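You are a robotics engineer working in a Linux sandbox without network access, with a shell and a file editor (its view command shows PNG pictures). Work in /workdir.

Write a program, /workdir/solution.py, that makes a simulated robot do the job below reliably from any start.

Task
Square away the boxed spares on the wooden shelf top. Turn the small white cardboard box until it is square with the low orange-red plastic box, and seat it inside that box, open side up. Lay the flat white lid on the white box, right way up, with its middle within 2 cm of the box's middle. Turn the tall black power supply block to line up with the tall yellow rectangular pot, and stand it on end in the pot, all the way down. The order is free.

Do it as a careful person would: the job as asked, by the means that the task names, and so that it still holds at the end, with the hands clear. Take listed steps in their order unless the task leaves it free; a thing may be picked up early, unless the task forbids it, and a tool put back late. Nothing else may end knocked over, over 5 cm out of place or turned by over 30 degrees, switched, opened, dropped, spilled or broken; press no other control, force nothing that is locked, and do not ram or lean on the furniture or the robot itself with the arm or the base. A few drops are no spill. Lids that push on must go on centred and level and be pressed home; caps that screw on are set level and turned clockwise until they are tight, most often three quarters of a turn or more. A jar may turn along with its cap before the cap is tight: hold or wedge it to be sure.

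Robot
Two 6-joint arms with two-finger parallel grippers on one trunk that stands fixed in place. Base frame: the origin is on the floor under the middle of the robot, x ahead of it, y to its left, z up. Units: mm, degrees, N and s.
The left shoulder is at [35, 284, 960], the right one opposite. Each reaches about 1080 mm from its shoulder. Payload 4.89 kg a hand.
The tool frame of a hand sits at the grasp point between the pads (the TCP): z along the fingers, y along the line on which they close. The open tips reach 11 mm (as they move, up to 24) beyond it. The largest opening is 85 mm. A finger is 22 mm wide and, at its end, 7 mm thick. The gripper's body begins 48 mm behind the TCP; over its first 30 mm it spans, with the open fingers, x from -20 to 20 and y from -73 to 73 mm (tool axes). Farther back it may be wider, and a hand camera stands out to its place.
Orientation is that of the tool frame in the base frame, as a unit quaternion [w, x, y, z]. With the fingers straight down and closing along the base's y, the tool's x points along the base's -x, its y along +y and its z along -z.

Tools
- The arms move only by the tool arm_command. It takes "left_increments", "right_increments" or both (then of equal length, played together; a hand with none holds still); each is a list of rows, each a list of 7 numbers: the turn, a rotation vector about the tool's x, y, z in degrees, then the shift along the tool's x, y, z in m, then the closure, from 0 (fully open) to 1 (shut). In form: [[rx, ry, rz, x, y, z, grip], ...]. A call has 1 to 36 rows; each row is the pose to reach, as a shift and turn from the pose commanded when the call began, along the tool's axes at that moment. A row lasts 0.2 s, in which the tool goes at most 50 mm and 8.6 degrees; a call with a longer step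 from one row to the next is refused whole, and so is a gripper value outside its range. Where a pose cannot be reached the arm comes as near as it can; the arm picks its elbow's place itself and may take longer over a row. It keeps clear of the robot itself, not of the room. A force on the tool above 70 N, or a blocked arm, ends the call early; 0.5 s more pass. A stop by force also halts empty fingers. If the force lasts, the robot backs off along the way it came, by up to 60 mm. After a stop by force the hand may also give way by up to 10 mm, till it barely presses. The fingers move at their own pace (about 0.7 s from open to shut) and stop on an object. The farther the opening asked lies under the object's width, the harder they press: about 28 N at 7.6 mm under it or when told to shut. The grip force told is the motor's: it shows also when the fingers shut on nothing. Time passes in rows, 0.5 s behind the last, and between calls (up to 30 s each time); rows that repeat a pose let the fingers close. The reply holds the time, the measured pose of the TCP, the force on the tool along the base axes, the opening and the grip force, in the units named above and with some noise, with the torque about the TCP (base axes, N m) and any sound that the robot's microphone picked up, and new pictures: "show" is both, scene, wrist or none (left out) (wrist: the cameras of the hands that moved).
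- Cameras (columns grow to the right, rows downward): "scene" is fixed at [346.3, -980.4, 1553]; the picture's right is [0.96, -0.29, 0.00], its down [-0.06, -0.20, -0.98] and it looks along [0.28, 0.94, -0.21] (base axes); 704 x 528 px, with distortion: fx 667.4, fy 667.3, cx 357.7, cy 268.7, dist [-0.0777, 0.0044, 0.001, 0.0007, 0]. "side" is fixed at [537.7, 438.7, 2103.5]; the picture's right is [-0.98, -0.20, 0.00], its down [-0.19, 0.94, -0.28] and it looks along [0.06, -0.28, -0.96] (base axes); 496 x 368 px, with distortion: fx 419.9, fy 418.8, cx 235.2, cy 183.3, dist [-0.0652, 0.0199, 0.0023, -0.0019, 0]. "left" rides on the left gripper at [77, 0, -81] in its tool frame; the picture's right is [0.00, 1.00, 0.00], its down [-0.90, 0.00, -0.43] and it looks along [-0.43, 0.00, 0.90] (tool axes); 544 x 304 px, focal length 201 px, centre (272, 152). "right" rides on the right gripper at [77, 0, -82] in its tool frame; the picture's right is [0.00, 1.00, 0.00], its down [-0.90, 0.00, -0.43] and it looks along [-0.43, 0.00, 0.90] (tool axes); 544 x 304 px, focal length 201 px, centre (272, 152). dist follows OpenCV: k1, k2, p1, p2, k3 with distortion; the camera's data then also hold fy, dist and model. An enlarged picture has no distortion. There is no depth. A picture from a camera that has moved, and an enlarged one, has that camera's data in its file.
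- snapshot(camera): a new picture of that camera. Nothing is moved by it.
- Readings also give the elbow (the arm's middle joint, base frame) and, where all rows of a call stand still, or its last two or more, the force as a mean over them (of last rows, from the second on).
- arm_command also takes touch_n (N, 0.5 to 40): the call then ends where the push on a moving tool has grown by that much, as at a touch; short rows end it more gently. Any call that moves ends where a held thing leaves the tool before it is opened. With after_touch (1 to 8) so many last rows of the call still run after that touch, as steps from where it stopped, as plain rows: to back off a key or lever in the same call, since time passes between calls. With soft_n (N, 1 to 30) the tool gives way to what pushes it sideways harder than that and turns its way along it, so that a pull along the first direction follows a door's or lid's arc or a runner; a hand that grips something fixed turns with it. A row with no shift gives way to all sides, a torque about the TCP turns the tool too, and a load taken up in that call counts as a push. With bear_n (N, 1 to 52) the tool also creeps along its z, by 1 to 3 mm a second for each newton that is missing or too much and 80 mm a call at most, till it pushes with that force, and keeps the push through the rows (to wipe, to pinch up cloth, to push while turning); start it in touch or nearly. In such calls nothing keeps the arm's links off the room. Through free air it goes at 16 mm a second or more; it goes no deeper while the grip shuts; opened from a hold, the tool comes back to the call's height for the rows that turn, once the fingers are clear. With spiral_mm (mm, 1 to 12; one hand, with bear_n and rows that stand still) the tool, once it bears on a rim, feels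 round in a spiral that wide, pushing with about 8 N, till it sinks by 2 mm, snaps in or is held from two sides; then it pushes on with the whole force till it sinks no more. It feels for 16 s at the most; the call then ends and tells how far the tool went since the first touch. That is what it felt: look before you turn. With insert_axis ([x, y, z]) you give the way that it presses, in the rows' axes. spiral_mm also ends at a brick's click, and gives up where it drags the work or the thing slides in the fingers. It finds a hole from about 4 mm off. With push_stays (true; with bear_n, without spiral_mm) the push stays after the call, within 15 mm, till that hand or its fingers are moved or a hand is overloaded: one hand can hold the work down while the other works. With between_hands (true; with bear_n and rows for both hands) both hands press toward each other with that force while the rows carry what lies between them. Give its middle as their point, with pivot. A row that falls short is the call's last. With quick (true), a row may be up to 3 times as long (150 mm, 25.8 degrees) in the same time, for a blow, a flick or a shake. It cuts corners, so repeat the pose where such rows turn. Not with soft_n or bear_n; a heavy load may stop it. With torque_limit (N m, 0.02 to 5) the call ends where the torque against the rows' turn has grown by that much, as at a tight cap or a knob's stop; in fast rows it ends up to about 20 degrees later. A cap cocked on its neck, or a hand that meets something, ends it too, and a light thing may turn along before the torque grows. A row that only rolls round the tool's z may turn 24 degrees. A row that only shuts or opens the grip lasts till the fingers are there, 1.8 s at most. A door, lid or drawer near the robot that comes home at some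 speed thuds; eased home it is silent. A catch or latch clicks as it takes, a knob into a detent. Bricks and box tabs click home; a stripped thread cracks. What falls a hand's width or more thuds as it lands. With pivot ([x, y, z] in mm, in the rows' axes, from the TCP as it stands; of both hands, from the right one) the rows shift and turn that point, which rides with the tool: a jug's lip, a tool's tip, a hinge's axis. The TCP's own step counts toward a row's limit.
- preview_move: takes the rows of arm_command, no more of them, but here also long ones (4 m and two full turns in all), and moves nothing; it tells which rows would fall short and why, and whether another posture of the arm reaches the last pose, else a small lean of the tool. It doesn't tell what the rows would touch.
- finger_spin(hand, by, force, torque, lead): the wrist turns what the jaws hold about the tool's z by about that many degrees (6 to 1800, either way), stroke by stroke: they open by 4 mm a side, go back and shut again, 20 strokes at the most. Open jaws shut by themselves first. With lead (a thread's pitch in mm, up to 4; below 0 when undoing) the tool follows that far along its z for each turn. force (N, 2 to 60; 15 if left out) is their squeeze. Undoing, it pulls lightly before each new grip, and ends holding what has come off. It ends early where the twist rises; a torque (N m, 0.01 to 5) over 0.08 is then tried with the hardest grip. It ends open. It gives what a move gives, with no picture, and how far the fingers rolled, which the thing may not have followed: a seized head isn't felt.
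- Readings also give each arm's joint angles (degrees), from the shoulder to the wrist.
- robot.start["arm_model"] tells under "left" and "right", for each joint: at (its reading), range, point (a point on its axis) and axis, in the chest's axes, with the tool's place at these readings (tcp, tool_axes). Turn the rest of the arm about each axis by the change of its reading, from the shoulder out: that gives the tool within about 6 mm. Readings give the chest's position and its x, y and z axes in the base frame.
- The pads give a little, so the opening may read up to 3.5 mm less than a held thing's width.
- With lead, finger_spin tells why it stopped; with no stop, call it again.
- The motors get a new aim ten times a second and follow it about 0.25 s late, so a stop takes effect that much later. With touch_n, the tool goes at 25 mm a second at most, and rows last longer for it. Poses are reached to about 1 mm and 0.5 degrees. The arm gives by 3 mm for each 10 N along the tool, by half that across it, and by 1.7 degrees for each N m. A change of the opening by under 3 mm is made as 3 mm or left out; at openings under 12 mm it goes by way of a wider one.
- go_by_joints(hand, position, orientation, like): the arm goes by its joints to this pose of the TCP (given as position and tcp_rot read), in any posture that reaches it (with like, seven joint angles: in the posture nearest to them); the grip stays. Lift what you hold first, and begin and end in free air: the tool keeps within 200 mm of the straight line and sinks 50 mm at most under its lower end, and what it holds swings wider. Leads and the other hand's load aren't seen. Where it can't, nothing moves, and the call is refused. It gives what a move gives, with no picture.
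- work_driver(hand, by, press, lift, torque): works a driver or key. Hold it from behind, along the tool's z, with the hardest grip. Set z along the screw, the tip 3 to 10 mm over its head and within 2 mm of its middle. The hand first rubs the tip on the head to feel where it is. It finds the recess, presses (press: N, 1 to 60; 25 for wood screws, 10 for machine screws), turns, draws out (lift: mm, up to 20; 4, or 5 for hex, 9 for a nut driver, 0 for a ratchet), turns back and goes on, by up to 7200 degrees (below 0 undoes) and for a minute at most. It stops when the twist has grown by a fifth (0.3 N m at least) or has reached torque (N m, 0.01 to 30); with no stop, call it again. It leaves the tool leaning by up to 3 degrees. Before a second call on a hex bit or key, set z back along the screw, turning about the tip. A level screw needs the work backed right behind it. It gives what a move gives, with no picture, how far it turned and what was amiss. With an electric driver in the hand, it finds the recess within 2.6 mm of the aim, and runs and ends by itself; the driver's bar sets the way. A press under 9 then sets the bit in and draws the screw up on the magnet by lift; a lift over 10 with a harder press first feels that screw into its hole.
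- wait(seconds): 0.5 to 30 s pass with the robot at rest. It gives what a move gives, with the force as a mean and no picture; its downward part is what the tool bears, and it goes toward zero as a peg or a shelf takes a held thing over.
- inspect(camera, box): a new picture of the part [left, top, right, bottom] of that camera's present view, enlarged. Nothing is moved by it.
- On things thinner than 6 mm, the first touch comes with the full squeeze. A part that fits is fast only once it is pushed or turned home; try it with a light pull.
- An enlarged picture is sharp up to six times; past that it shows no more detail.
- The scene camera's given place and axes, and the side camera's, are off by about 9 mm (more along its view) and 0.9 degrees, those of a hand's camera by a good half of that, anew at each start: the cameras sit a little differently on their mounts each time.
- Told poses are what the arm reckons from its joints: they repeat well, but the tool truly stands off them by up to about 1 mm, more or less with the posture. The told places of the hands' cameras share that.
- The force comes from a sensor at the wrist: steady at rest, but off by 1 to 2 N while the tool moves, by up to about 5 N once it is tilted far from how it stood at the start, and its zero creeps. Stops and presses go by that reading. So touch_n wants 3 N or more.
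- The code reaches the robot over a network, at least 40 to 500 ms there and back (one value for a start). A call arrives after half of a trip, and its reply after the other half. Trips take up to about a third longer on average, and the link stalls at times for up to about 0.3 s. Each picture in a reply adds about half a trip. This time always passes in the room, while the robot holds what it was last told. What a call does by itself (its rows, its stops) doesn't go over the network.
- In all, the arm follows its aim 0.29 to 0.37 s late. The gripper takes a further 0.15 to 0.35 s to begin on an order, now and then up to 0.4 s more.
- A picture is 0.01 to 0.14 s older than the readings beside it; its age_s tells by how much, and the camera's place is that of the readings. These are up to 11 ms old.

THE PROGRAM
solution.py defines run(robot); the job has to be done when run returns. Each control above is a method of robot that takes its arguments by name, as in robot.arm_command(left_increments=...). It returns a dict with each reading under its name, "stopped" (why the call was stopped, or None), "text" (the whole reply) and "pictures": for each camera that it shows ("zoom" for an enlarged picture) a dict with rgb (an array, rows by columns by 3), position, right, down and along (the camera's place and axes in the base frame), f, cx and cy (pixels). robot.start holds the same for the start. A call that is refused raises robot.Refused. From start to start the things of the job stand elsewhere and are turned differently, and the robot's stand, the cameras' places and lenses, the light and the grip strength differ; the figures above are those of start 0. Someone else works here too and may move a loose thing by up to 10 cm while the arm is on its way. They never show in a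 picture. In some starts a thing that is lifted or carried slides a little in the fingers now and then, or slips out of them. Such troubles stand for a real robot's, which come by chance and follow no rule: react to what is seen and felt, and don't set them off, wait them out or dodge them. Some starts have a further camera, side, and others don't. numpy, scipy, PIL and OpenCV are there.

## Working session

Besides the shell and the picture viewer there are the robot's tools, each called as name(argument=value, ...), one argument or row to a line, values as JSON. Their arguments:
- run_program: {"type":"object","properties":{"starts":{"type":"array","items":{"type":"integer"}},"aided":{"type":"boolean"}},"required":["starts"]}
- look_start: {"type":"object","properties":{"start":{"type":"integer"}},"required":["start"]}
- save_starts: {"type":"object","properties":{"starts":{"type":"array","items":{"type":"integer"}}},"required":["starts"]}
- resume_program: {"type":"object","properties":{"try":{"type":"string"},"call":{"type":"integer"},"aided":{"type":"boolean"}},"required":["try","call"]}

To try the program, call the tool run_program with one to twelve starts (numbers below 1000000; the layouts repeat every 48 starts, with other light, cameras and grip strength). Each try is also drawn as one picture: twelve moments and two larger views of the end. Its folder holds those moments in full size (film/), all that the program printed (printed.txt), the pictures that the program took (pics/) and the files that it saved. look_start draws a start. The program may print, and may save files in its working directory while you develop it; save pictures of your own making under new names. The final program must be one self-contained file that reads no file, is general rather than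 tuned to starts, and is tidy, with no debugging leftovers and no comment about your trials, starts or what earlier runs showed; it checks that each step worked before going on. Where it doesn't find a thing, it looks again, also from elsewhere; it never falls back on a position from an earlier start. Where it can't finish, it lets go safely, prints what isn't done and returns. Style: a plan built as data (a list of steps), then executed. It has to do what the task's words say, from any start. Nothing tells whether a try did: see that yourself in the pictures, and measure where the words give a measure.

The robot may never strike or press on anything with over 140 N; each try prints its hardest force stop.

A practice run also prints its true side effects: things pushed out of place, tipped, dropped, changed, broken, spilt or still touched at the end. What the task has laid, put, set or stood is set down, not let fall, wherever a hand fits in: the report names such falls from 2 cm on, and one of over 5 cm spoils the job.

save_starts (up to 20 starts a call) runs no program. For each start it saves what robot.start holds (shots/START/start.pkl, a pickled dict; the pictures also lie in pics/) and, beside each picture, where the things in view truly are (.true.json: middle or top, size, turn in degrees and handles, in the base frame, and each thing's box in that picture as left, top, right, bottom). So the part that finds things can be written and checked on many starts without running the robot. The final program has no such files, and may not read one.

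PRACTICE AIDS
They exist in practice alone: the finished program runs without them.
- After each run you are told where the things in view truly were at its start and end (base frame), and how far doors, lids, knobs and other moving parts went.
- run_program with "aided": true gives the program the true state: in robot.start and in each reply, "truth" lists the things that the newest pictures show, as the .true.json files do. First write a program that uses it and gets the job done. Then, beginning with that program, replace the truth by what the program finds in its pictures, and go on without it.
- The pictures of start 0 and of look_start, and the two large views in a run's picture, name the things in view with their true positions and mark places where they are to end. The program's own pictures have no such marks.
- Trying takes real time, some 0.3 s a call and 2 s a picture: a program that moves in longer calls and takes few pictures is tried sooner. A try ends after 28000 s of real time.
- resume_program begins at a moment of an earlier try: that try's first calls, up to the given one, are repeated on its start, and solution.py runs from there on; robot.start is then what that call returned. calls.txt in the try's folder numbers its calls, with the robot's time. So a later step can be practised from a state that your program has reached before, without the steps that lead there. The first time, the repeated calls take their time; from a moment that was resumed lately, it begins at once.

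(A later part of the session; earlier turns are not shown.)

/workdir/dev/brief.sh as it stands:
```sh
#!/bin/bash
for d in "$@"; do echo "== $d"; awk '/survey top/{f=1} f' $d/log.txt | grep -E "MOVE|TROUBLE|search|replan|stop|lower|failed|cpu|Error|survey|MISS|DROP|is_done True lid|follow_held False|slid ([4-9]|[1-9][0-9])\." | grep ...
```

```bash
cd /workdir && rm -rf runs/*/pics; W=170 dev/brief.sh runs/048_start* | cut -c1-170 | head -150
```

```text
== runs/048_start145
#48 survey top 1100.3 t=92.2
MOVE lift block  tilt 0 None l t50 b20 z179 l0 h22 e35 c4.5 allow 0
#79 lower [ 0.1 -0.1 -0.7]
MOVE lift block  tilt 0 pot r t60 b18 z183 l6 h159 e31 c7.9 allow 0
#131 lower [-0.6  0.2  0.7]
MOVE lift box  tilt 0 tray r t35 b0 z79 l0 h79 e34 c1.6 allow 0
#203 lower [ 0.2 -0.5 -0. ]
MOVE lift lid  tilt 0 box r t45 b6 z24 l0 h36 e27 c7.0 allow 0
#268 lower [-0.1 -0.4  4.2]
#275 is_done True lid true [-0.9 -0.4  0. ] y0 t0 seen [0.8 0.4 0.1] t0.2
#287 is_done True lid true [-0.9 -0.4  0. ] y0 t0 seen [0.8 0.5 0.2] t0.3
cpu 39 pics 199 rss 396
== runs/048_start146
#47 survey top 1098.5 t=92.6
MOVE lift block  tilt 0 None l t60 b18 z183 l0 h22 e44 c4.2 allow 0
#78 lower [-0.8  0.3 -0.4]
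MOVE lift block  tilt 0 pot r t45 b0 z183 l6 h159 e19 c7.0 allow 0
#141 lower [-0.7 -0.1  1.1]
MOVE lift box  tilt 0 tray l t25 b0 z79 l0 h79 e21 c3.4 allow 0
#218 lower [0.3 0.3 0.2]
MOVE lift lid  tilt 0 box l t20 b4 z24 l0 h36 e29 c3.3 allow 0
#303 lower [0.5 0.3 5.1]
#310 is_done True lid true [0. 0. 0.] y0 t0 seen [-0.3  0.4  0.2] t0.4
#322 is_done True lid true [0. 0. 0.] y0 t0 seen [-0.2  0.4  0.1] t0.4
cpu 46 pics 229 rss 356
== runs/048_start147
#46 survey top 1099.6 t=89.4
MOVE lift block  tilt 0 pot r t85 b20 z164 l0 h154 e34 c7.3 allow 0
#112 lower [-0.2  0.3  0.8]
MOVE lift box  tilt 0 tray l t15 b0 z78 l0 h79 e34 c3.8 allow 0
#129 check MISS {'box'} lrsd box s0.02/298.0 d1.8(-25.9 -95.7 0.2)
#129 approach TROUBLE the white box is not seen as it was
#137 check MISS {'box'} lrsd box s0.04/300.0 d1.8(-23.9 -96.5 0.3) tray s0.86/283.0 d0.7(0.6 -0.4 -0.2)
#143 check MISS {'box'} lrsd box s0.04/355.0 d1.8(-20.8 -95.8 0.2)
#147 search box 0.82 (0.7 -0.9 0.2)
MOVE lift box  tilt 0 tray l t15 b0 z78 l0 h79 e34 c1.2 allow 0
#213 lower [-0.7  0.3 -0.7]
#225 check MISS {'lid'} lrssd lid s0.35/64.0 d1.4(0.0 -0.7 0.1) box s0.91/166.0 d0.6(-0.1 -0.9 0.0) ev0.40 plugNone
MOVE lift lid  tilt 0 box l t15 b4 z24 l0 h36 e39 c2.3 allow 0
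#303 lower [-0.6  0.3  3.7]
#310 is_done True lid true [0. 0. 0.] y0 t0 seen [-0.7 -0.3  0. ] t0.2
#314 check MISS {'block'} lrsd block s0.53/139.0 d0.9(-1.0 -0.6 0.1) pot s0.91/318.0 d0.7(-1.2 -1.0 -0.4)
#327 is_done True lid true [0. 0. 0.] y0 t0 seen [-0.6  0.3  1.1] t0.4
cpu 48 pics 232 rss 391
== runs/048_start148
#48 survey top 1100.1 t=85.7
MOVE lift block  tilt 0 pot r t85 b20 z164 l0 h154 e23 c7.4 allow 0
#108 lower [0.2 0.1 0.5]
MOVE lift box  tilt 0 tray r t40 b0 z79 l0 h79 e29 c4.3 allow 0
#174 lower [-0.1  0.7  0.1]
#185 check MISS {'lid'} lrsd lid s0.82/57.0 d2.5(0.7 -1.2 0.6) box s0.93/161.0 d0.7(1.1 0.2 0.2) ev1.00 plugNone
MOVE lift lid  tilt 0 box r t45 b50 z24 l0 h36 e29 c11.1 allow 0
#263 lower [-0.2 -0.2  3.7]
#270 is_done True lid true [-0.6  0.8  0. ] y0 t0 seen [-0.4  0.1 -0. ] t0.5
#282 is_done True lid true [-0.6  0.8  0. ] y0 t0 seen [-0.5  0.1 -0.1] t0.6
cpu 40 pics 200 rss 396
== runs/048_start149
#48 survey top 1099.6 t=82.2
MOVE lift block  tilt 0 pot r t85 b20 z164 l0 h154 e34 c5.8 allow 0
#94 lower [-0.   0.2  0.7]
MOVE lift box  tilt 0 tray r t-60 b30 z76 l0 h79 e16 c7.3 allow 0
#113 check MISS {'box'} lrsd box s0.11/270.0 d1.4(-83.2 16.5 -0.0)
#113 approach TROUBLE the white box is not seen as it was
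#123 check MISS {'box'} lrssdd box s0.11/297.0 d1.5(-80.9 13.5 -0.0) tray s0.82/199.0 d0.7(-1.1 -1.3 -0.5)
#129 check MISS {'box'} lrsd box s0.11/391.0 d2.2(-78.3 9.9 0.1)
#133 search box 0.89 (-0.8 -1.1 0.1)
MOVE lift box  tilt 0 tray l t45 b0 z78 l0 h65 e18 c8.8 allow 0
#205 lower [-0.2  0.2 -0.2]
MOVE lift lid  tilt 0 box r t40 b4 z24 l0 h36 e27 c4.8 allow 0
#279 lower [-0.1 -0.3  3.4]
#286 is_done True lid true [0. 0. 0.] y0 t0 seen [0.8 0.4 0.2] t0.0
#298 is_done True lid true [0. 0. 0.] y0 t0 seen [ 0.6  0.6 -0.1] t0.3
cpu 43 pics 210 rss 396
== runs/048_start150
#47 survey top 1100.4 t=90.3
MOVE lift block  tilt 0 pot r t85 b20 z164 l0 h154 e34 c6.1 allow 0
#91 lower [0.3 0.4 0. ]
MOVE lift box  tilt 0 tray l t-20 b0 z79 l0 h79 e36 c1.5 allow 0
#174 lower [-0.   0.5 -0.2]
#184 check MISS {'lid'} lrs lid s0.47/37.0 d2.7(1.2 -0.9 0.9) box s0.94/153.0 d0.7(0.2 -1.2 0.5) ev0.29 plugNone
MOVE lift lid  tilt 0 box l t15 b4 z24 l0 h36 e31 c2.6 allow 0
#251 lower [-0.3  0.   3.8]
#258 is_done True lid true [0. 0. 0.] y-1 t0 seen [-0.4  0.1 -0.1] t0.3
#270 is_done True lid true [0. 0. 0.] y-1 t0 seen [-0.1  0.1 -0.3] t0.3
cpu 40 pics 192 rss 392
== runs/048_start151
#46 survey top 1101.2 t=98.7
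MOVE lift block  tilt 0 None l t60 b18 z183 l0 h22 e34 c4.5 allow 0
#76 lower [-0.2  1.   0.2]
MOVE lift block  tilt 0 pot r t85 b20 z164 l0 h154 e46 c5.9 allow 0
#124 lower [-0.1 -0.1  0.8]
MOVE lift box  tilt 0 tray l t25 b0 z79 l0 h79 e38 c1.5 allow 0
#185 lower [ 0.4  0.6 -0.3]
MOVE lift lid  tilt 0 box l t20 b4 z24 l0 h36 e32 c2.4 allow 0
#255 lower [-0.  -0.2  2.4]
#262 is_done True lid true [-1.4  0.3  0. ] y0 t0 seen [ 0.  -0.1  0.1] t0.2
#274 is_done True lid true [-1.4  0.3  0. ] y0 t0 seen [-0.1 -0.1  0.1] t0.2
cpu 44 pics 186 rss 390
== runs/048_start152
#49 survey top 1099.5 t=95.0
MOVE swivel block  tilt 0 None swivel right c5.9 allow 0
#77 check MISS {'block'} lrsdd block s0.21/446.0 d0.9(-18.0 1.1 0.1) pot s0.91/365.0 d0.6(-0.6 -1.3 -0.4)
#83 check MISS {'block'} lrsd block s0.29/488.0 d1.0(-10.8 -3.4 -0.0)
#87 search block 0.56 (10.2 -2.0 -0.0)
#91 check MISS {'block'} lrsd block s0.44/482.0 d0.7(9.7 -0.1 -0.1)
#97 search block 0.49 (10.5 -3.0 -0.0)
#101 check MISS {'block'} lrsd block s0.40/481.0 d0.7(10.0 -1.9 0.4)
#107 search block 0.83 (-1.0 -1.0 -0.0)
MOVE lift block  tilt 0 pot r t85 b20 z164 l0 h154 e23 c7.4 allow 0
#159 lower [-0.1  0.1  0.5]
MOVE lift box  tilt 0 tray r t25 b0 z79 l0 h79 e34 c1.4 allow 0
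#221 lower [-0.2 -1.2 -0.3]
MOVE lift lid  tilt 0 box l t40 b4 z24 l0 h36 e24 c5.9 allow 0
#305 lower [-0.  -0.3  4.1]
#312 is_done True lid true [0. 0. 0.] y0 t0 seen [-0.2 -0.   0.2] t0.3
#324 is_done True lid true [0. 0. 0.] y0 t0 seen [-0.1 -0.   0.1] t0.3
cpu 46 pics 229 rss 398
```

run_program(
  starts=[153,154,155,156,157,158,159,160],
  aided=true,
)

```text
start 153: the program ran to its end; ended at 261 s after 269 calls; force stops 0; side effects: none; picture: runs/049_start153/film.png
truly, at the start (base frame, mm): small box middle [786.0, 146.0, 1142.0], turned 137.0 degrees; orange case top [684.0, -20.0, 1104.0], turned -8.0 degrees; small box lid middle [643.0, 333.0, 1105.0], turned 15.0 degrees; spare power supply middle [788.0, -131.0, 1197.0], turned 144.0 degrees; plastic box middle [684.0, -20.0, 1127.0], turned -8.0 degrees
truly, at the end (base frame, mm): small box middle [683.0, -20.0, 1146.0], turned 172.0 degrees; orange case top [683.0, -20.0, 1104.0], turned -8.0 degrees; small box lid middle [683.0, -20.0, 1186.0], turned -8.0 degrees; spare power supply middle [909.0, -1.0, 1201.0], turned 136.0 degrees; yellow case top [910.0, -3.0, 1104.0], turned -45.0 degrees

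start 154: the program ran to its end; ended at 276 s after 271 calls; force stops 0; side effects: none; picture: runs/049_start154/film.png
truly, at the start (base frame, mm): small box middle [608.0, 99.0, 1142.0], turned -89.0 degrees; orange case top [741.0, 17.0, 1104.0], turned -9.0 degrees; small box lid middle [535.0, 272.0, 1105.0], turned 15.0 degrees; spare power supply middle [727.0, -167.0, 1197.0], turned -107.0 degrees; yellow case top [847.0, -110.0, 1104.0], turned -50.0 degrees
truly, at the end (base frame, mm): small box middle [741.0, 16.0, 1146.0], turned -9.0 degrees; orange case top [741.0, 17.0, 1104.0], turned -9.0 degrees; small box lid middle [741.0, 17.0, 1186.0], turned -9.0 degrees; spare power supply middle [847.0, -110.0, 1201.0], turned -49.0 degrees; yellow case top [847.0, -110.0, 1104.0], turned -50.0 degrees

start 155: the program ran to its end; ended at 308 s after 217 calls; force stops 0; side effects: none; picture: runs/049_start155/film.png
truly, at the start (base frame, mm): small box middle [448.0, -399.0, 1142.0], turned 111.0 degrees; orange case top [426.0, -567.0, 1104.0], turned 33.0 degrees; small box lid middle [605.0, -211.0, 1105.0], turned -30.0 degrees; spare power supply middle [465.0, -692.0, 1197.0], turned 90.0 degrees; yellow case top [591.0, -695.0, 1104.0], turned -90.0 degrees; plastic box middle [426.0, -567.0, 1127.0], turned 33.0 degrees
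truly, at the end (base frame, mm): small box middle [426.0, -568.0, 1146.0], turned 33.0 degrees; orange case top [426.0, -567.0, 1104.0], turned 33.0 degrees; small box lid middle [426.0, -568.0, 1186.0], turned -147.0 degrees; spare power supply middle [592.0, -695.0, 1201.0], turned 88.0 degrees; yellow case top [591.0, -695.0, 1104.0], turned -90.0 degrees; plastic box middle [426.0, -567.0, 1127.0], turned 33.0 degrees; storage pot middle [591.0, -695.0, 1165.0], turned -90.0 degrees

start 156: the program ran to its end; ended at 341 s after 344 calls; force stops 0; side effects: none; picture: runs/049_start156/film.png
truly, at the start (base frame, mm): small box middle [513.0, -318.0, 1142.0], turned -108.0 degrees; orange case top [565.0, -531.0, 1104.0], turned -14.0 degrees; small box lid middle [690.0, -182.0, 1105.0], turned -30.0 degrees; spare power supply middle [419.0, -715.0, 1197.0], turned -17.0 degrees; yellow case top [546.0, -675.0, 1104.0], turned -6.0 degrees; plastic box middle [565.0, -531.0, 1127.0], turned -14.0 degrees; storage pot middle [546.0, -675.0, 1165.0], turned -6.0 degrees
truly, at the end (base frame, mm): small box middle [565.0, -531.0, 1146.0], turned 165.0 degrees; orange case top [565.0, -531.0, 1104.0], turned -14.0 degrees; small box lid middle [566.0, -532.0, 1186.0], turned -14.0 degrees; spare power supply middle [546.0, -675.0, 1201.0], turned -6.0 degrees; plastic box middle [565.0, -531.0, 1127.0], turned -14.0 degrees; storage pot middle [546.0, -675.0, 1165.0], turned -6.0 degrees
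seat the white box in the orange-red box: the white box is not seen as it was

start 157: the program ran to its end; ended at 280 s after 277 calls; force stops 0; side effects: none; picture: runs/049_start157/film.png
truly, at the start (base frame, mm): small box middle [553.0, 232.0, 1142.0], turned -176.0 degrees; orange case top [716.0, 133.0, 1104.0], turned -36.0 degrees; small box lid middle [637.0, 462.0, 1105.0], turned 15.0 degrees; spare power supply middle [774.0, -98.0, 1197.0], turned -45.0 degrees; yellow case top [874.0, 32.0, 1104.0], turned -45.0 degrees
truly, at the end (base frame, mm): small box middle [716.0, 133.0, 1146.0], turned 144.0 degrees; orange case top [716.0, 133.0, 1104.0], turned -37.0 degrees; small box lid middle [716.0, 134.0, 1186.0], turned -36.0 degrees; spare power supply middle [874.0, 33.0, 1201.0], turned -45.0 degrees; yellow case top [874.0, 32.0, 1104.0], turned -45.0 degrees

start 158: the program ran to its end; ended at 302 s after 323 calls; force stops 0; side effects: none; picture: runs/049_start158/film.png
truly, at the start (base frame, mm): small box middle [645.0, 187.0, 1142.0], turned 30.0 degrees; orange case top [774.0, 133.0, 1104.0], turned 129.0 degrees; small box lid middle [637.0, 448.0, 1105.0], turned 15.0 degrees; spare power supply middle [734.0, -7.0, 1197.0], turned -160.0 degrees; yellow case top [929.0, -3.0, 1104.0], turned 42.0 degrees
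truly, at the end (base frame, mm): small box middle [773.0, 134.0, 1146.0], turned -50.0 degrees; orange case top [774.0, 133.0, 1104.0], turned 129.0 degrees; small box lid middle [773.0, 134.0, 1186.0], turned -51.0 degrees; spare power supply middle [929.0, -3.0, 1201.0], turned -138.0 degrees; yellow case top [929.0, -3.0, 1104.0], turned 42.0 degrees
seat the white box in the orange-red box: the white box is not seen as it was

start 159: the program ran to its end; ended at 298 s after 301 calls; force stops 0; side effects: none; picture: runs/049_start159/film.png
truly, at the start (base frame, mm): small box middle [646.0, 213.0, 1142.0], turned -106.0 degrees; orange case top [667.0, 5.0, 1104.0], turned -99.0 degrees; small box lid middle [616.0, 420.0, 1105.0], turned 15.0 degrees; spare power supply middle [789.0, -189.0, 1197.0], turned 100.0 degrees; yellow case top [872.0, 4.0, 1104.0], turned 42.0 degrees; plastic box middle [667.0, 5.0, 1127.0], turned -99.0 degrees
truly, at the end (base frame, mm): small box middle [667.0, 5.0, 1146.0], turned -99.0 degrees; orange case top [667.0, 5.0, 1104.0], turned -99.0 degrees; small box lid middle [668.0, 6.0, 1186.0], turned 81.0 degrees; spare power supply middle [873.0, 3.0, 1201.0], turned 42.0 degrees; yellow case top [872.0, 4.0, 1104.0], turned 42.0 degrees

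start 160: the program ran to its end; ended at 296 s after 312 calls; force stops 0; side effects: none; picture: runs/049_start160/film.png
truly, at the start (base frame, mm): small box middle [702.0, 197.0, 1142.0], turned 148.0 degrees; orange case top [691.0, -30.0, 1104.0], turned -158.0 degrees; small box lid middle [596.0, 346.0, 1105.0], turned 15.0 degrees; spare power supply middle [841.0, -120.0, 1197.0], turned -110.0 degrees; yellow case top [910.0, -3.0, 1104.0], turned -45.0 degrees; plastic box middle [691.0, -30.0, 1127.0], turned -158.0 degrees
truly, at the end (base frame, mm): small box middle [691.0, -30.0, 1146.0], turned -158.0 degrees; orange case top [691.0, -30.0, 1104.0], turned -158.0 degrees; small box lid middle [691.0, -30.0, 1186.0], turned 22.0 degrees; spare power supply middle [909.0, -3.0, 1201.0], turned -45.0 degrees; yellow case top [909.0, -3.0, 1104.0], turned -45.0 degrees
seat the white box in the orange-red box: the white box is not seen as it was
```

```bash
cd /workdir && rm -rf runs/*/pics; sed -n 52,135p dev/lib.py; sed -n 160,266p dev/lib.py; sed -n 300,380p dev/lib.py; sed -n 560,746p dev/lib.py
```

```text
# ---------------------------------------------------------------- geometry

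def pose(position=(0, 0, 0), rotation=None):
    matrix = np.eye(4)
    matrix[:3, 3] = position
    if rotation is not None:
        matrix[:3, :3] = rotation
    return matrix


def turn(vector):
    """The rotation matrix of a rotation vector in degrees."""
    return Rotation.from_rotvec(np.asarray(vector, float), degrees=True).as_matrix()


def turn_vector(rotation):
    return Rotation.from_matrix(rotation).as_rotvec(degrees=True)


def upright(x, y, z, yaw):
    return pose((x, y, z), turn(UP * yaw))


def shifted(frame, shift):
    return pose(shift) @ frame


def inverse(frame):
    return pose(-frame[:3, :3].T @ frame[:3, 3], frame[:3, :3].T)


def place(frame, points):
    return np.asarray(points, float) @ frame[:3, :3].T + frame[:3, 3]


def yaw_of(frame):
    return np.degrees(np.arctan2(frame[1, 0], frame[0, 0]))


def tilt_of(frame):
    return np.degrees(np.arccos(np.clip(frame[2, 2], -1, 1)))


def wrap(angle, period=360):
    return (angle + period / 2) % period - period / 2


def apart(a, b):
    """The distance and the angle between two poses."""
    return np.linalg.norm(a[:3, 3] - b[:3, 3]), np.linalg.norm(turn_vector(a[:3, :3].T @ b[:3, :3]))


def line(a, b, step=20.0, step_turn=5.0):
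    """Poses along the straight way from a to b, both included."""
    distance, angle = apart(a, b)
    share = np.linspace(0, 1, 1 + max(1, int(np.ceil(max(distance / step, angle / step_turn)))))[:, None]
    poses = np.tile(np.eye(4), (len(share), 1, 1))
    poses[:, :3, :3] = a[:3, :3] @ turn(share * turn_vector(a[:3, :3].T @ b[:3, :3]))
    poses[:, :3, 3] = a[:3, 3] + share * (b[:3, 3] - a[:3, 3])
    return poses


def tool_pose(position, heading, tilt):
    """A tool with level jaws whose fingers lean by tilt from straight down toward heading."""
    return pose(position, turn(UP * heading) @ turn((0, 180 - tilt, 0)))


def box_distance(points, frame, size):
    """The distance of points from a box that stands on frame; below 0 inside it."""
    half = np.asarray(size) / 2
    return signed_length(np.abs((points - frame[:3, 3]) @ frame[:3, :3] - UP * half) - half)


def signed_length(excess):
    """The distance from a solid, from how far a point lies beyond it in each direction."""
    return np.linalg.norm(np.maximum(excess, 0), axis=-1) + np.minimum(excess.max(axis=-1), 0)


def dot(a, b):
    return (a * b).sum(axis=-1)


def soft(value, low, high):
    """0 at low, 1 at high and in proportion between them."""
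    body = [(-8, 0, -61, 13), (8, 0, -61, 13), (0, 0, -105, 42), (0, 0, -135, 42), (0, 0, -170, 42),
            (-42, 0, -87, 19), (83, 0, -93, 20), (55, 0, -106, 12)]
    return np.array(fingers, float), np.array(knuckles + body, float)


class Arm:
    """Kinematics of one arm, elbow up, from the model that the robot gives."""

    def __init__(self, start, hand):
        model = start["arm_model"][hand]
        chest = pose(start["chest position"], np.array(start["chest axes"]).T)
        self.at = np.array(model["at"])[MOVING_JOINTS]
        limits = np.array(model["range"])[MOVING_JOINTS]
        self.low, self.high = limits[:, 0] + JOINT_MARGINS, limits[:, 1] - JOINT_MARGINS
        self.points = place(chest, model["point"])[MOVING_JOINTS]
        axes = np.array(model["axis"])[MOVING_JOINTS] @ chest[:3, :3].T
        self.axes = axes / np.linalg.norm(axes, axis=1, keepdims=True)
        tool_axes = Rotation.from_matrix(np.array(model["tool_axes"]).T).as_matrix()
        self.tool = chest @ pose(model["tcp"], tool_axes)

        self.base, shoulder, elbow, wrist, bend = self.points[:5]
        normal, tool_z = self.axes[1], self.tool[:3, 2]
        self.hand_length = (self.tool[:3, 3] - bend) @ tool_z
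        centre = self.tool[:3, 3] - self.hand_length * tool_z
        self.offset = (centre - self.base) @ normal
        self.wrist_length = np.linalg.norm(centre - bend)
        self.upper = np.linalg.norm(np.cross(elbow - shoulder, normal))
        self.fore = np.linalg.norm(np.cross(wrist - elbow, normal))
        senses = [UP, normal, normal, normal, centre - bend, tool_z]
        self.signs = np.sign(dot(self.axes, np.array(senses)))
        self.zero = self._angles(self.tool[None])[0]

        inboard = (wrist - elbow) @ normal * normal
        self.links = [(1, shoulder, elbow - (elbow - shoulder) @ normal * normal, 60, 3),
                      (1, shoulder + (elbow - shoulder) @ normal * normal, elbow, 62, 7),
                      (2, elbow + inboard, wrist, 50, 9), (3, wrist, bend, 48, 3),
                      (4, bend, centre, 48, 3), (4, centre - 15 * tool_z, centre + 45 * tool_z, 46, 2)]

    def _angles(self, tools):
        """The turn of each joint, about its geometric sense, for tool poses; NaN where out of reach."""
        tool_x, tool_z = tools[:, :3, 0], tools[:, :3, 2]
        centre = tools[:, :3, 3] - self.hand_length * tool_z - self.base
        with np.errstate(invalid="ignore", divide="ignore"):
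            swing = np.arctan2(centre[:, 1], centre[:, 0]) - np.arcsin(self.offset / np.hypot(*centre.T[:2]))
            outward = np.stack([np.cos(swing), np.sin(swing), 0 * swing], axis=1)
            normal = np.cross(UP, outward)
            link = np.cross(tool_z, normal)
            link /= np.linalg.norm(link, axis=1, keepdims=True)
            wrist = centre - self.wrist_length * link
            out, up = dot(wrist, outward), wrist[:, 2]
            elbow = np.arccos((out ** 2 + up ** 2 - self.upper ** 2 - self.fore ** 2) / (2 * self.upper * self.fore))
            shoulder = np.arctan2(out, up) - np.arctan2(self.fore * np.sin(elbow),
                                                        self.upper + self.fore * np.cos(elbow))
            pitch = np.arctan2(dot(link, outward), link[:, 2]) - shoulder - elbow
            bend = np.arcsin(dot(tool_z, normal))
            roll = np.arctan2(dot(np.cross(tool_x, link), tool_z), -dot(tool_x, link))
        return np.degrees(np.stack([swing, shoulder, elbow, pitch, bend, roll], axis=1))

    def joints(self, tools):
        """Joint angles for tool poses; NaN in the rows that the arm cannot take."""
        angles = self._angles(np.reshape(tools, (-1, 4, 4)))
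        middle = (self.low + self.high) / 2
        joints = middle + wrap(self.at + self.signs * (angles - self.zero) - middle)
        joints[~(self.play(joints) > 0).all(axis=1)] = np.nan
        return joints

    def play(self, joints):
        """How far each joint is from its limit. Bent to one side, the wrist brings the open fingers to the forearm."""
        play = np.minimum(joints - self.low, self.high - joints)
        pitch, bend, roll = joints[:, 3], joints[:, 4] - 90, joints[:, 5]
        fingers_clear = 50 + 0.47 * np.maximum(0, abs(wrap(roll - 60, 180)) - 18) - 0.18 * np.maximum(0, 60 - pitch)
        play[:, 4] = np.minimum(WRIST_BEND_LIMIT - abs(bend), fingers_clear - bend)
        return play

    def frames(self, joints):
        """How each link is displaced from the model's posture, for rows of joint angles."""
        joints = np.atleast_2d(joints)
        total, frames = np.eye(4), []
        for point, axis, change in zip(self.points, self.axes, (joints - self.at).T):
            step = np.tile(np.eye(4), (len(joints), 1, 1))
            step[:, :3, :3] = turn(change[:, None] * axis)
            step[:, :3, 3] = point - step[:, :3, :3] @ point
            total = total @ step
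            frames.append(total)
        return frames

    def tools(self, joints):
        return self.frames(joints)[-1] @ self.tool

    def outreach(self, joints):
        """How far the wrist lies out from the upright axis; close to it, the arm may swing into another posture."""
        tools = self.tools(joints)
        swing = np.radians(self.zero[0] + self.signs[0] * (joints[:, 0] - self.at[0]))
        centre = tools[:, :3, 3] - self.hand_length * tools[:, :3, 2] - self.base
        return centre[:, 0] * np.cos(swing) + centre[:, 1] * np.sin(swing)

    def link_spheres(self, joints):
        """Spheres (posture, sphere, xyzr) round the arm's links."""
        frames = self.frames(joints)
        return np.concatenate([carried(frames[link], np.c_[np.linspace(a, b, count), np.full(count, radius)])
                               for link, a, b, radius, count in self.links], axis=1)


def carried(frames, spheres):
    """Spheres given in a frame's own axes, at each of the frames."""
    centres = spheres[:, :3] @ frames[:, :3, :3].transpose(0, 2, 1) + frames[:, None, :3, 3]
    return np.concatenate([centres, np.broadcast_to(spheres[:, 3:], centres.shape[:2] + (1,))], axis=2)
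        self.clutter_allowance = 0
        self.shunned = []

    def with_thing(self, name, frame):
        """The room as it would be with that thing at frame."""
        room = copy.copy(self)
        room.things = {**self.things, name: frame}
        return room

    def upturned(self, name):
        return name == "lid" and self.lid_upturned

    def known(self, *but):
        """The poses of the things that are not lost."""
        return {name: frame for name, frame in self.things.items() if name not in (*self.lost, *but)}

    def note_footprints(self):
        """Count the ground under the things that stand on the shelf as part of it."""
        corners = [place(frame, skin(name)[:, :3])[:, :2] for name, frame in self.known().items()
                   if frame[2, 3] < self.top + 3]
        self.shelf = ConvexHull(np.vstack(corners + ([self.shelf.points[self.shelf.vertices]] if self.shelf else [])))

    def shelf_margins(self, points):
        """How far points lie within the part of the shelf on which things have stood."""
        return -(points[..., :2] @ self.shelf.equations[:, :2].T + self.shelf.equations[:, 2]).max(axis=-1)

    def clutter_gaps(self, spheres):
        if self.clutter is None:
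            return spheres[..., 2] - self.top - CLUTTER_HEIGHT - spheres[..., 3]
        index = (spheres[..., :3] - [*GRID_ORIGIN, self.top + CELL / 2]) / CELL
        distance = ndimage.map_coordinates(self.clutter, np.moveaxis(index, -1, 0), order=1, mode="nearest")
        return distance + self.clutter_allowance - spheres[..., 3]

    def thing_gaps(self, spheres, skip=()):
        gaps = np.full(spheres.shape[:-1], np.inf)
        for name, frame in self.things.items():
            if name not in skip:
                size = np.add(KINDS[name].size, LOST_MARGINS if name in self.lost else 0)
                gaps = np.minimum(gaps, box_distance(spheres[..., :3], frame, size) - spheres[..., 3])
        return gaps

    def top_gaps(self, spheres):
        return spheres[..., 2] - self.top - spheres[..., 3]

    def gaps(self, spheres, skip=()):
        return np.minimum.reduce([self.thing_gaps(spheres, skip), self.top_gaps(spheres), self.clutter_gaps(spheres)])

    def standing_room(self, name, frames):
        """For each of a thing's poses, its gap to the other things and the clutter."""
        load = carried(np.asarray(frames), skin(name))
        return np.minimum(self.thing_gaps(load, [name]), self.clutter_gaps(load)).min(axis=1)

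    def arm_gaps(self, arm, joints, skip=()):
        """For each posture, the gap between the room and those links that reach out over the shelf."""
        links = arm.link_spheres(joints)
        reaching = np.linalg.norm(links[..., :2] - arm.base[:2], axis=-1) > 300
        return np.where(reaching, self.gaps(links, skip), np.inf).min(axis=1)


def whole_arm(arm, joints, opening=FULL_OPENING):
    """Spheres (posture, sphere, xyzr) round the links, the hand and the fingers."""
    hand = carried(arm.tools(joints), np.vstack(hand_spheres(opening)))
    return np.concatenate([arm.link_spheres(joints), hand], axis=1)


def sphere_gaps(spheres, others):
    """For each posture, the least gap between its spheres and a fixed set of others."""
    flat = spheres.reshape(-1, 4)
    gaps = cdist(flat[:, :3], others[:, :3]) - flat[:, 3:] - others[:, 3]
    return gaps.reshape(len(spheres), -1).min(axis=1)


def free_gaps(room, arm, joints, others):
    """For each posture of an arm with an empty hand, its gap to the room and to the rest of the robot."""
    links = arm.link_spheres(joints)
    hand = carried(arm.tools(joints), np.vstack(hand_spheres(FULL_OPENING)))
    own = np.linalg.norm(hand[:, :, None, :3] - links[:, None, :15, :3], axis=-1) \
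        - hand[:, :, None, 3] - links[:, None, :15, 3]
    return np.minimum.reduce([room.arm_gaps(arm, joints), room.gaps(hand).min(axis=1), own.min(axis=(1, 2)),
                              sphere_gaps(np.concatenate([links, hand], axis=1), others) - 10,
                              arm.outreach(joints) - LEAST_OUTREACH])

# ---------------------------------------------------------------- pictures

CAMERAS = ("left", "right", "scene", "side")
WOOD = np.array([190.0, 135.0, 80.0])


def wood_colour(rgb):
    """The usual colour of the wood in a picture, or None where it shows too little of it."""
    red, green, blue = rgb[::3, ::3].reshape(-1, 3).T + 3
    hue = (green - 0.62 * blue) / red
    wooden = (red > 90) & (blue > 0.3 * red) & (blue < 0.6 * red) & (hue > 0.4) & (hue < 0.52)
    return np.median([red[wooden], green[wooden], blue[wooden]], axis=1) if wooden.mean() > 0.08 else None


def colour_match(rgb, colour):
    """How well each pixel matches a colour of the job, from 0 to 1."""
    red, green, blue = np.moveaxis(rgb + 3, -1, 0)
    hue, paleness = (green - 0.62 * blue) / red, blue / red
    if colour == "red":
        return soft(hue, 0.39, 0.34) * soft(paleness, 0.6, 0.5) * soft(red, 28, 42)
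    if colour == "yellow":
        return soft(paleness, 0.32, 0.24) * soft(hue, 0.37, 0.42) * soft(red, 35, 55)
    if colour == "white":
        return soft(paleness, 0.5, 0.6) * soft(red, 55, 80) * soft(hue, 0.27, 0.33) * soft(hue, 0.53, 0.48)
    dark = np.maximum(soft(red, 70, 48), soft(red, 165, 110) * soft(paleness, 0.55, 0.65))
    return dark * soft(hue, 0.6, 0.52) * soft(paleness, 0.12, 0.22)


def camera_pose(picture):
    axes = np.c_[picture["right"], picture["down"], picture["along"]]
    return pose(picture["position"], Rotation.from_matrix(axes).as_matrix())


class Lens:
    """Where a camera stands and what it can see, with the robot's spheres as they stand at that moment."""

    def __init__(self, camera, picture, spheres, told=None):
        self.camera = camera
        self.told = self.frame = camera_pose(picture) if told is None else told
        self.focal = np.array([picture["f"], picture.get("fy", picture["f"])])
        self.centre = np.array([picture["cx"], picture["cy"]]) - 0.5
        self.distortion = picture.get("dist", np.zeros(5))
        self.shape = np.array(picture["rgb"].shape[1::-1])
        self.uncovered = self._uncovered(spheres)

    def correct(self, error):
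        """Apply the camera's mounting error: a shift and a turn in its own axes."""
        self.frame = self.told @ pose(error[:3], turn(error[3:]))

    def pixels(self, local):
        """Pixels of points given in the camera's axes; NaN behind or far beside it."""
        depth = np.where(local[..., 2] > 15, local[..., 2], np.nan)
        x, y = local[..., 0] / depth, local[..., 1] / depth
        if np.any(self.distortion):
            k1, k2, p1, p2, k3 = self.distortion
            square = np.where(x * x + y * y < 1.5, x * x + y * y, np.nan)
            radial = 1 + square * (k1 + square * (k2 + square * k3))
            x, y = (x * radial + 2 * p1 * x * y + p2 * (square + 2 * x * x),
                    y * radial + 2 * p2 * x * y + p1 * (square + 2 * y * y))
        return np.stack([x, y], axis=-1) * self.focal + self.centre

    def project(self, points):
        return self.pixels((points - self.frame[:3, 3]) @ self.frame[:3, :3])

    def inside(self, pixels, border=0):
        return ((pixels >= border) & (pixels <= self.shape - 1 - border)).all(axis=-1)

    def sample(self, image, pixels):
        """The image at pixels (rows, columns, 2); zero outside it."""
        return cv2.remap(image, np.nan_to_num(pixels, nan=-99).astype(np.float32), None, cv2.INTER_LINEAR)

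    def _uncovered(self, spheres):
        """1 where no part of the robot lies in the picture."""
        rows, columns = np.mgrid[0:self.shape[1]:4, 0:self.shape[0]:4]
        rays = np.dstack([(np.dstack([columns, rows]) + 1.5 - self.centre) / self.focal, np.ones(rows.shape)])
        rays /= np.linalg.norm(rays, axis=-1, keepdims=True)
        centres = (spheres[:, :3] - self.told[:3, 3]) @ self.told[:3, :3]
        distances, radii = np.linalg.norm(centres, axis=1), spheres[:, 3] + 2
        keep = distances > radii + 25
        cosines = np.sqrt(1 - (radii[keep] / distances[keep]) ** 2)
        free = (rays @ (centres[keep] / distances[keep, None]).T < cosines).all(axis=-1)
        return cv2.resize(free.astype(np.float32), None, fx=4, fy=4)[:self.shape[1], :self.shape[0]]


class View(Lens):
    """A picture, with its colours balanced on the wood, and the lens that took it."""

    def __init__(self, camera, picture, spheres, last_wood=WOOD):
        super().__init__(camera, picture, spheres)
        self.rgb = cv2.GaussianBlur(picture["rgb"].astype(np.float32), (0, 0), 0.7)
        wood = wood_colour(self.rgb)
        self.wood = last_wood if wood is None else wood
        self.rgb *= WOOD / self.wood


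# ---------------------------------------------------------------- fitting outlines

RESTING = np.diag([20, 20, 0.15, 0.1, 0.1, 15]) ** 2
STEADY = np.diag([2, 2, 0.15, 0.1, 0.1, 1.5]) ** 2
KNOWN = np.diag([0.8, 0.8, 0.15, 0.1, 0.1, 0.4]) ** 2
LOOSE = np.diag([12, 12, 10, 10, 10, 10]) ** 2
NEAR_REACHES = (8, 5, 3.5, 2.5, 2.5)
FAR_REACHES = (14, 9, 6, 4, 2.5, 2.5)
WIDE_REACHES = (45, 35, 25, 16, *NEAR_REACHES)
FOOT_HEIGHT = 10
VIEW_JITTER = (0.5, 0.5, 0.5, 0.05, 0.05, 0.05)
CONTRASTS = {"red": np.array([0.9, -2, 1.24]), "yellow": np.array([0, 0.59, -1]), "white": np.array([-0.42, 0, 1])}


def pinched(tool, frame):
    """The freedom of a thing at frame that can slide and swing between the pads."""
    effect = block_diag(tool[:3, :3], tool[:3, :3])
    effect[:3, 3:] = np.radians(np.cross(tool[:3, :3].T, frame[:3, 3] - tool[:3, 3])).T
    return effect @ np.diag([6, 0.6, 6, 0.4, 5, 0.4]) ** 2 @ effect.T


@functools.cache
def outline_corners(kind):
    """The corner points of a thing's convex hull, in its own frame."""
    angles = np.radians([0, 30, 60, 90])
    arc = np.c_[np.cos(angles), np.sin(angles)] if kind.corner else np.ones((1, 2))
    return np.array([(*(signs * (np.array(kind.size[:2]) / 2 - 0.3 - kind.corner + (kind.corner - inset) * along)),
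                      height)
                     for height, inset in kind.levels for signs in np.array([(1, 1), (1, -1), (-1, 1), (-1, -1)])
                     for along in arc])


def behind_box(eye, points, frame, size, margin=0.0):
    """Which points a box that stands on frame hides from the eye."""
    half = np.asarray(size) / 2
    start = (eye - frame[:3, 3]) @ frame[:3, :3] - UP * half
    rays = (points - eye) @ frame[:3, :3] + 1e-9
    a, b = (-half - margin - start) / rays, (half + margin - start) / rays
    near, far = np.minimum(a, b).max(axis=-1), np.maximum(a, b).min(axis=-1)
    return (near < far) & (near < 1) & (far > 0)


def outline(view, name, things, lid_upturned=False):
    """Points on the visible outline of a thing in a view: in its own frame, as pixels, and their outward normals."""
    corners = outline_corners(UPTURNED_LID if name == "lid" and lid_upturned else KINDS[name])
    pixels = view.project(place(things[name], corners))
    ahead = np.isfinite(pixels[:, 0])
    points, normals = [np.zeros((0, 3))], [np.zeros((0, 2))]
    if ahead.all():
        hull = cv2.convexHull(pixels.astype(np.float32), returnPoints=False)[:, 0]
        for a, b in zip(hull, np.roll(hull, 1)):
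            along = pixels[b] - pixels[a]
            count = int(min(np.linalg.norm(corners[b] - corners[a]) / 5, np.linalg.norm(along) / 2))
            if count >= 2:
                normal = np.array([along[1], -along[0]]) / np.linalg.norm(along)
                points.append(np.linspace(corners[a], corners[b], count + 2)[1:-1])
                normals.append(np.tile(normal * np.sign(normal @ (pixels[a] - pixels.mean(axis=0))), (count, 1)))
    points, normals = np.vstack(points), np.vstack(normals)
    world = place(things[name], points)
    pixels = view.project(world)
    seen = view.inside(pixels, 4)
    if seen.any():
        seen &= view.sample(view.uncovered, pixels[None])[0] > 0.9
    for other, frame in things.items():
        if other != name:
            seen &= ~behind_box(view.frame[:3, 3], world, frame, KINDS[other].size, 3 if other == "lid" else 0.8)
    return points[seen], pixels[seen], normals[seen]


def find_edges(view, colour, pixels, normals, reach):
    """Where the colour ends along each normal, in pixels from the given point, and how plainly (0 to 1)."""
    span = int(np.ceil(reach.max())) + 8
    offsets = np.arange(-span, span + 1)
    lines = pixels[:, None] + offsets[:, None] * normals[:, None]
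    sideways = normals[:, None, ::-1] * (1, -1)
    rgb = np.mean([view.sample(view.rgb, lines + step * sideways) for step in (-1.5, 0, 1.5)], axis=0)
    share = colour_match(rgb, colour) * view.inside(lines)
    slopes = np.gradient(rgb, axis=1)
    change = -slopes @ CONTRASTS[colour] if colour in CONTRASTS else 0.25 * np.linalg.norm(slopes, axis=-1)
    within = np.max([np.roll(share, shift, axis=1) for shift in (1, 2, 3, 4, 6)], axis=0)
    beyond = np.mean([np.roll(share, -shift, axis=1) for shift in (2, 3, 4)], axis=0)
    if colour == "black":  # Seen at a slant, the glossy faces are only a darker mirror of the room.
        brightness = rgb.sum(axis=-1) + 10
        darkening = np.roll(brightness, 3, axis=1) / np.roll(brightness, -3, axis=1)
        within = np.maximum(within, 0.6 * soft(darkening, 0.96, 0.8))
    peak = (change >= np.roll(change, 1, axis=1)) & (change > np.roll(change, -1, axis=1))
    plainness = peak * view.inside(lines, 2) * within * (1 - 0.7 * beyond) \
        * change / (abs(change) + 2.5) * (change > 0.6)
    nearness = (np.abs(offsets) <= reach[:, None] + 0.5) / (1 + 0.5 * (offsets / reach[:, None]) ** 2)
    rows, best = np.arange(len(pixels)), np.clip((plainness * nearness).argmax(axis=1), 1, 2 * span - 1)
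    before, at, after = (change[rows, best + step] for step in (-1, 0, 1))
```

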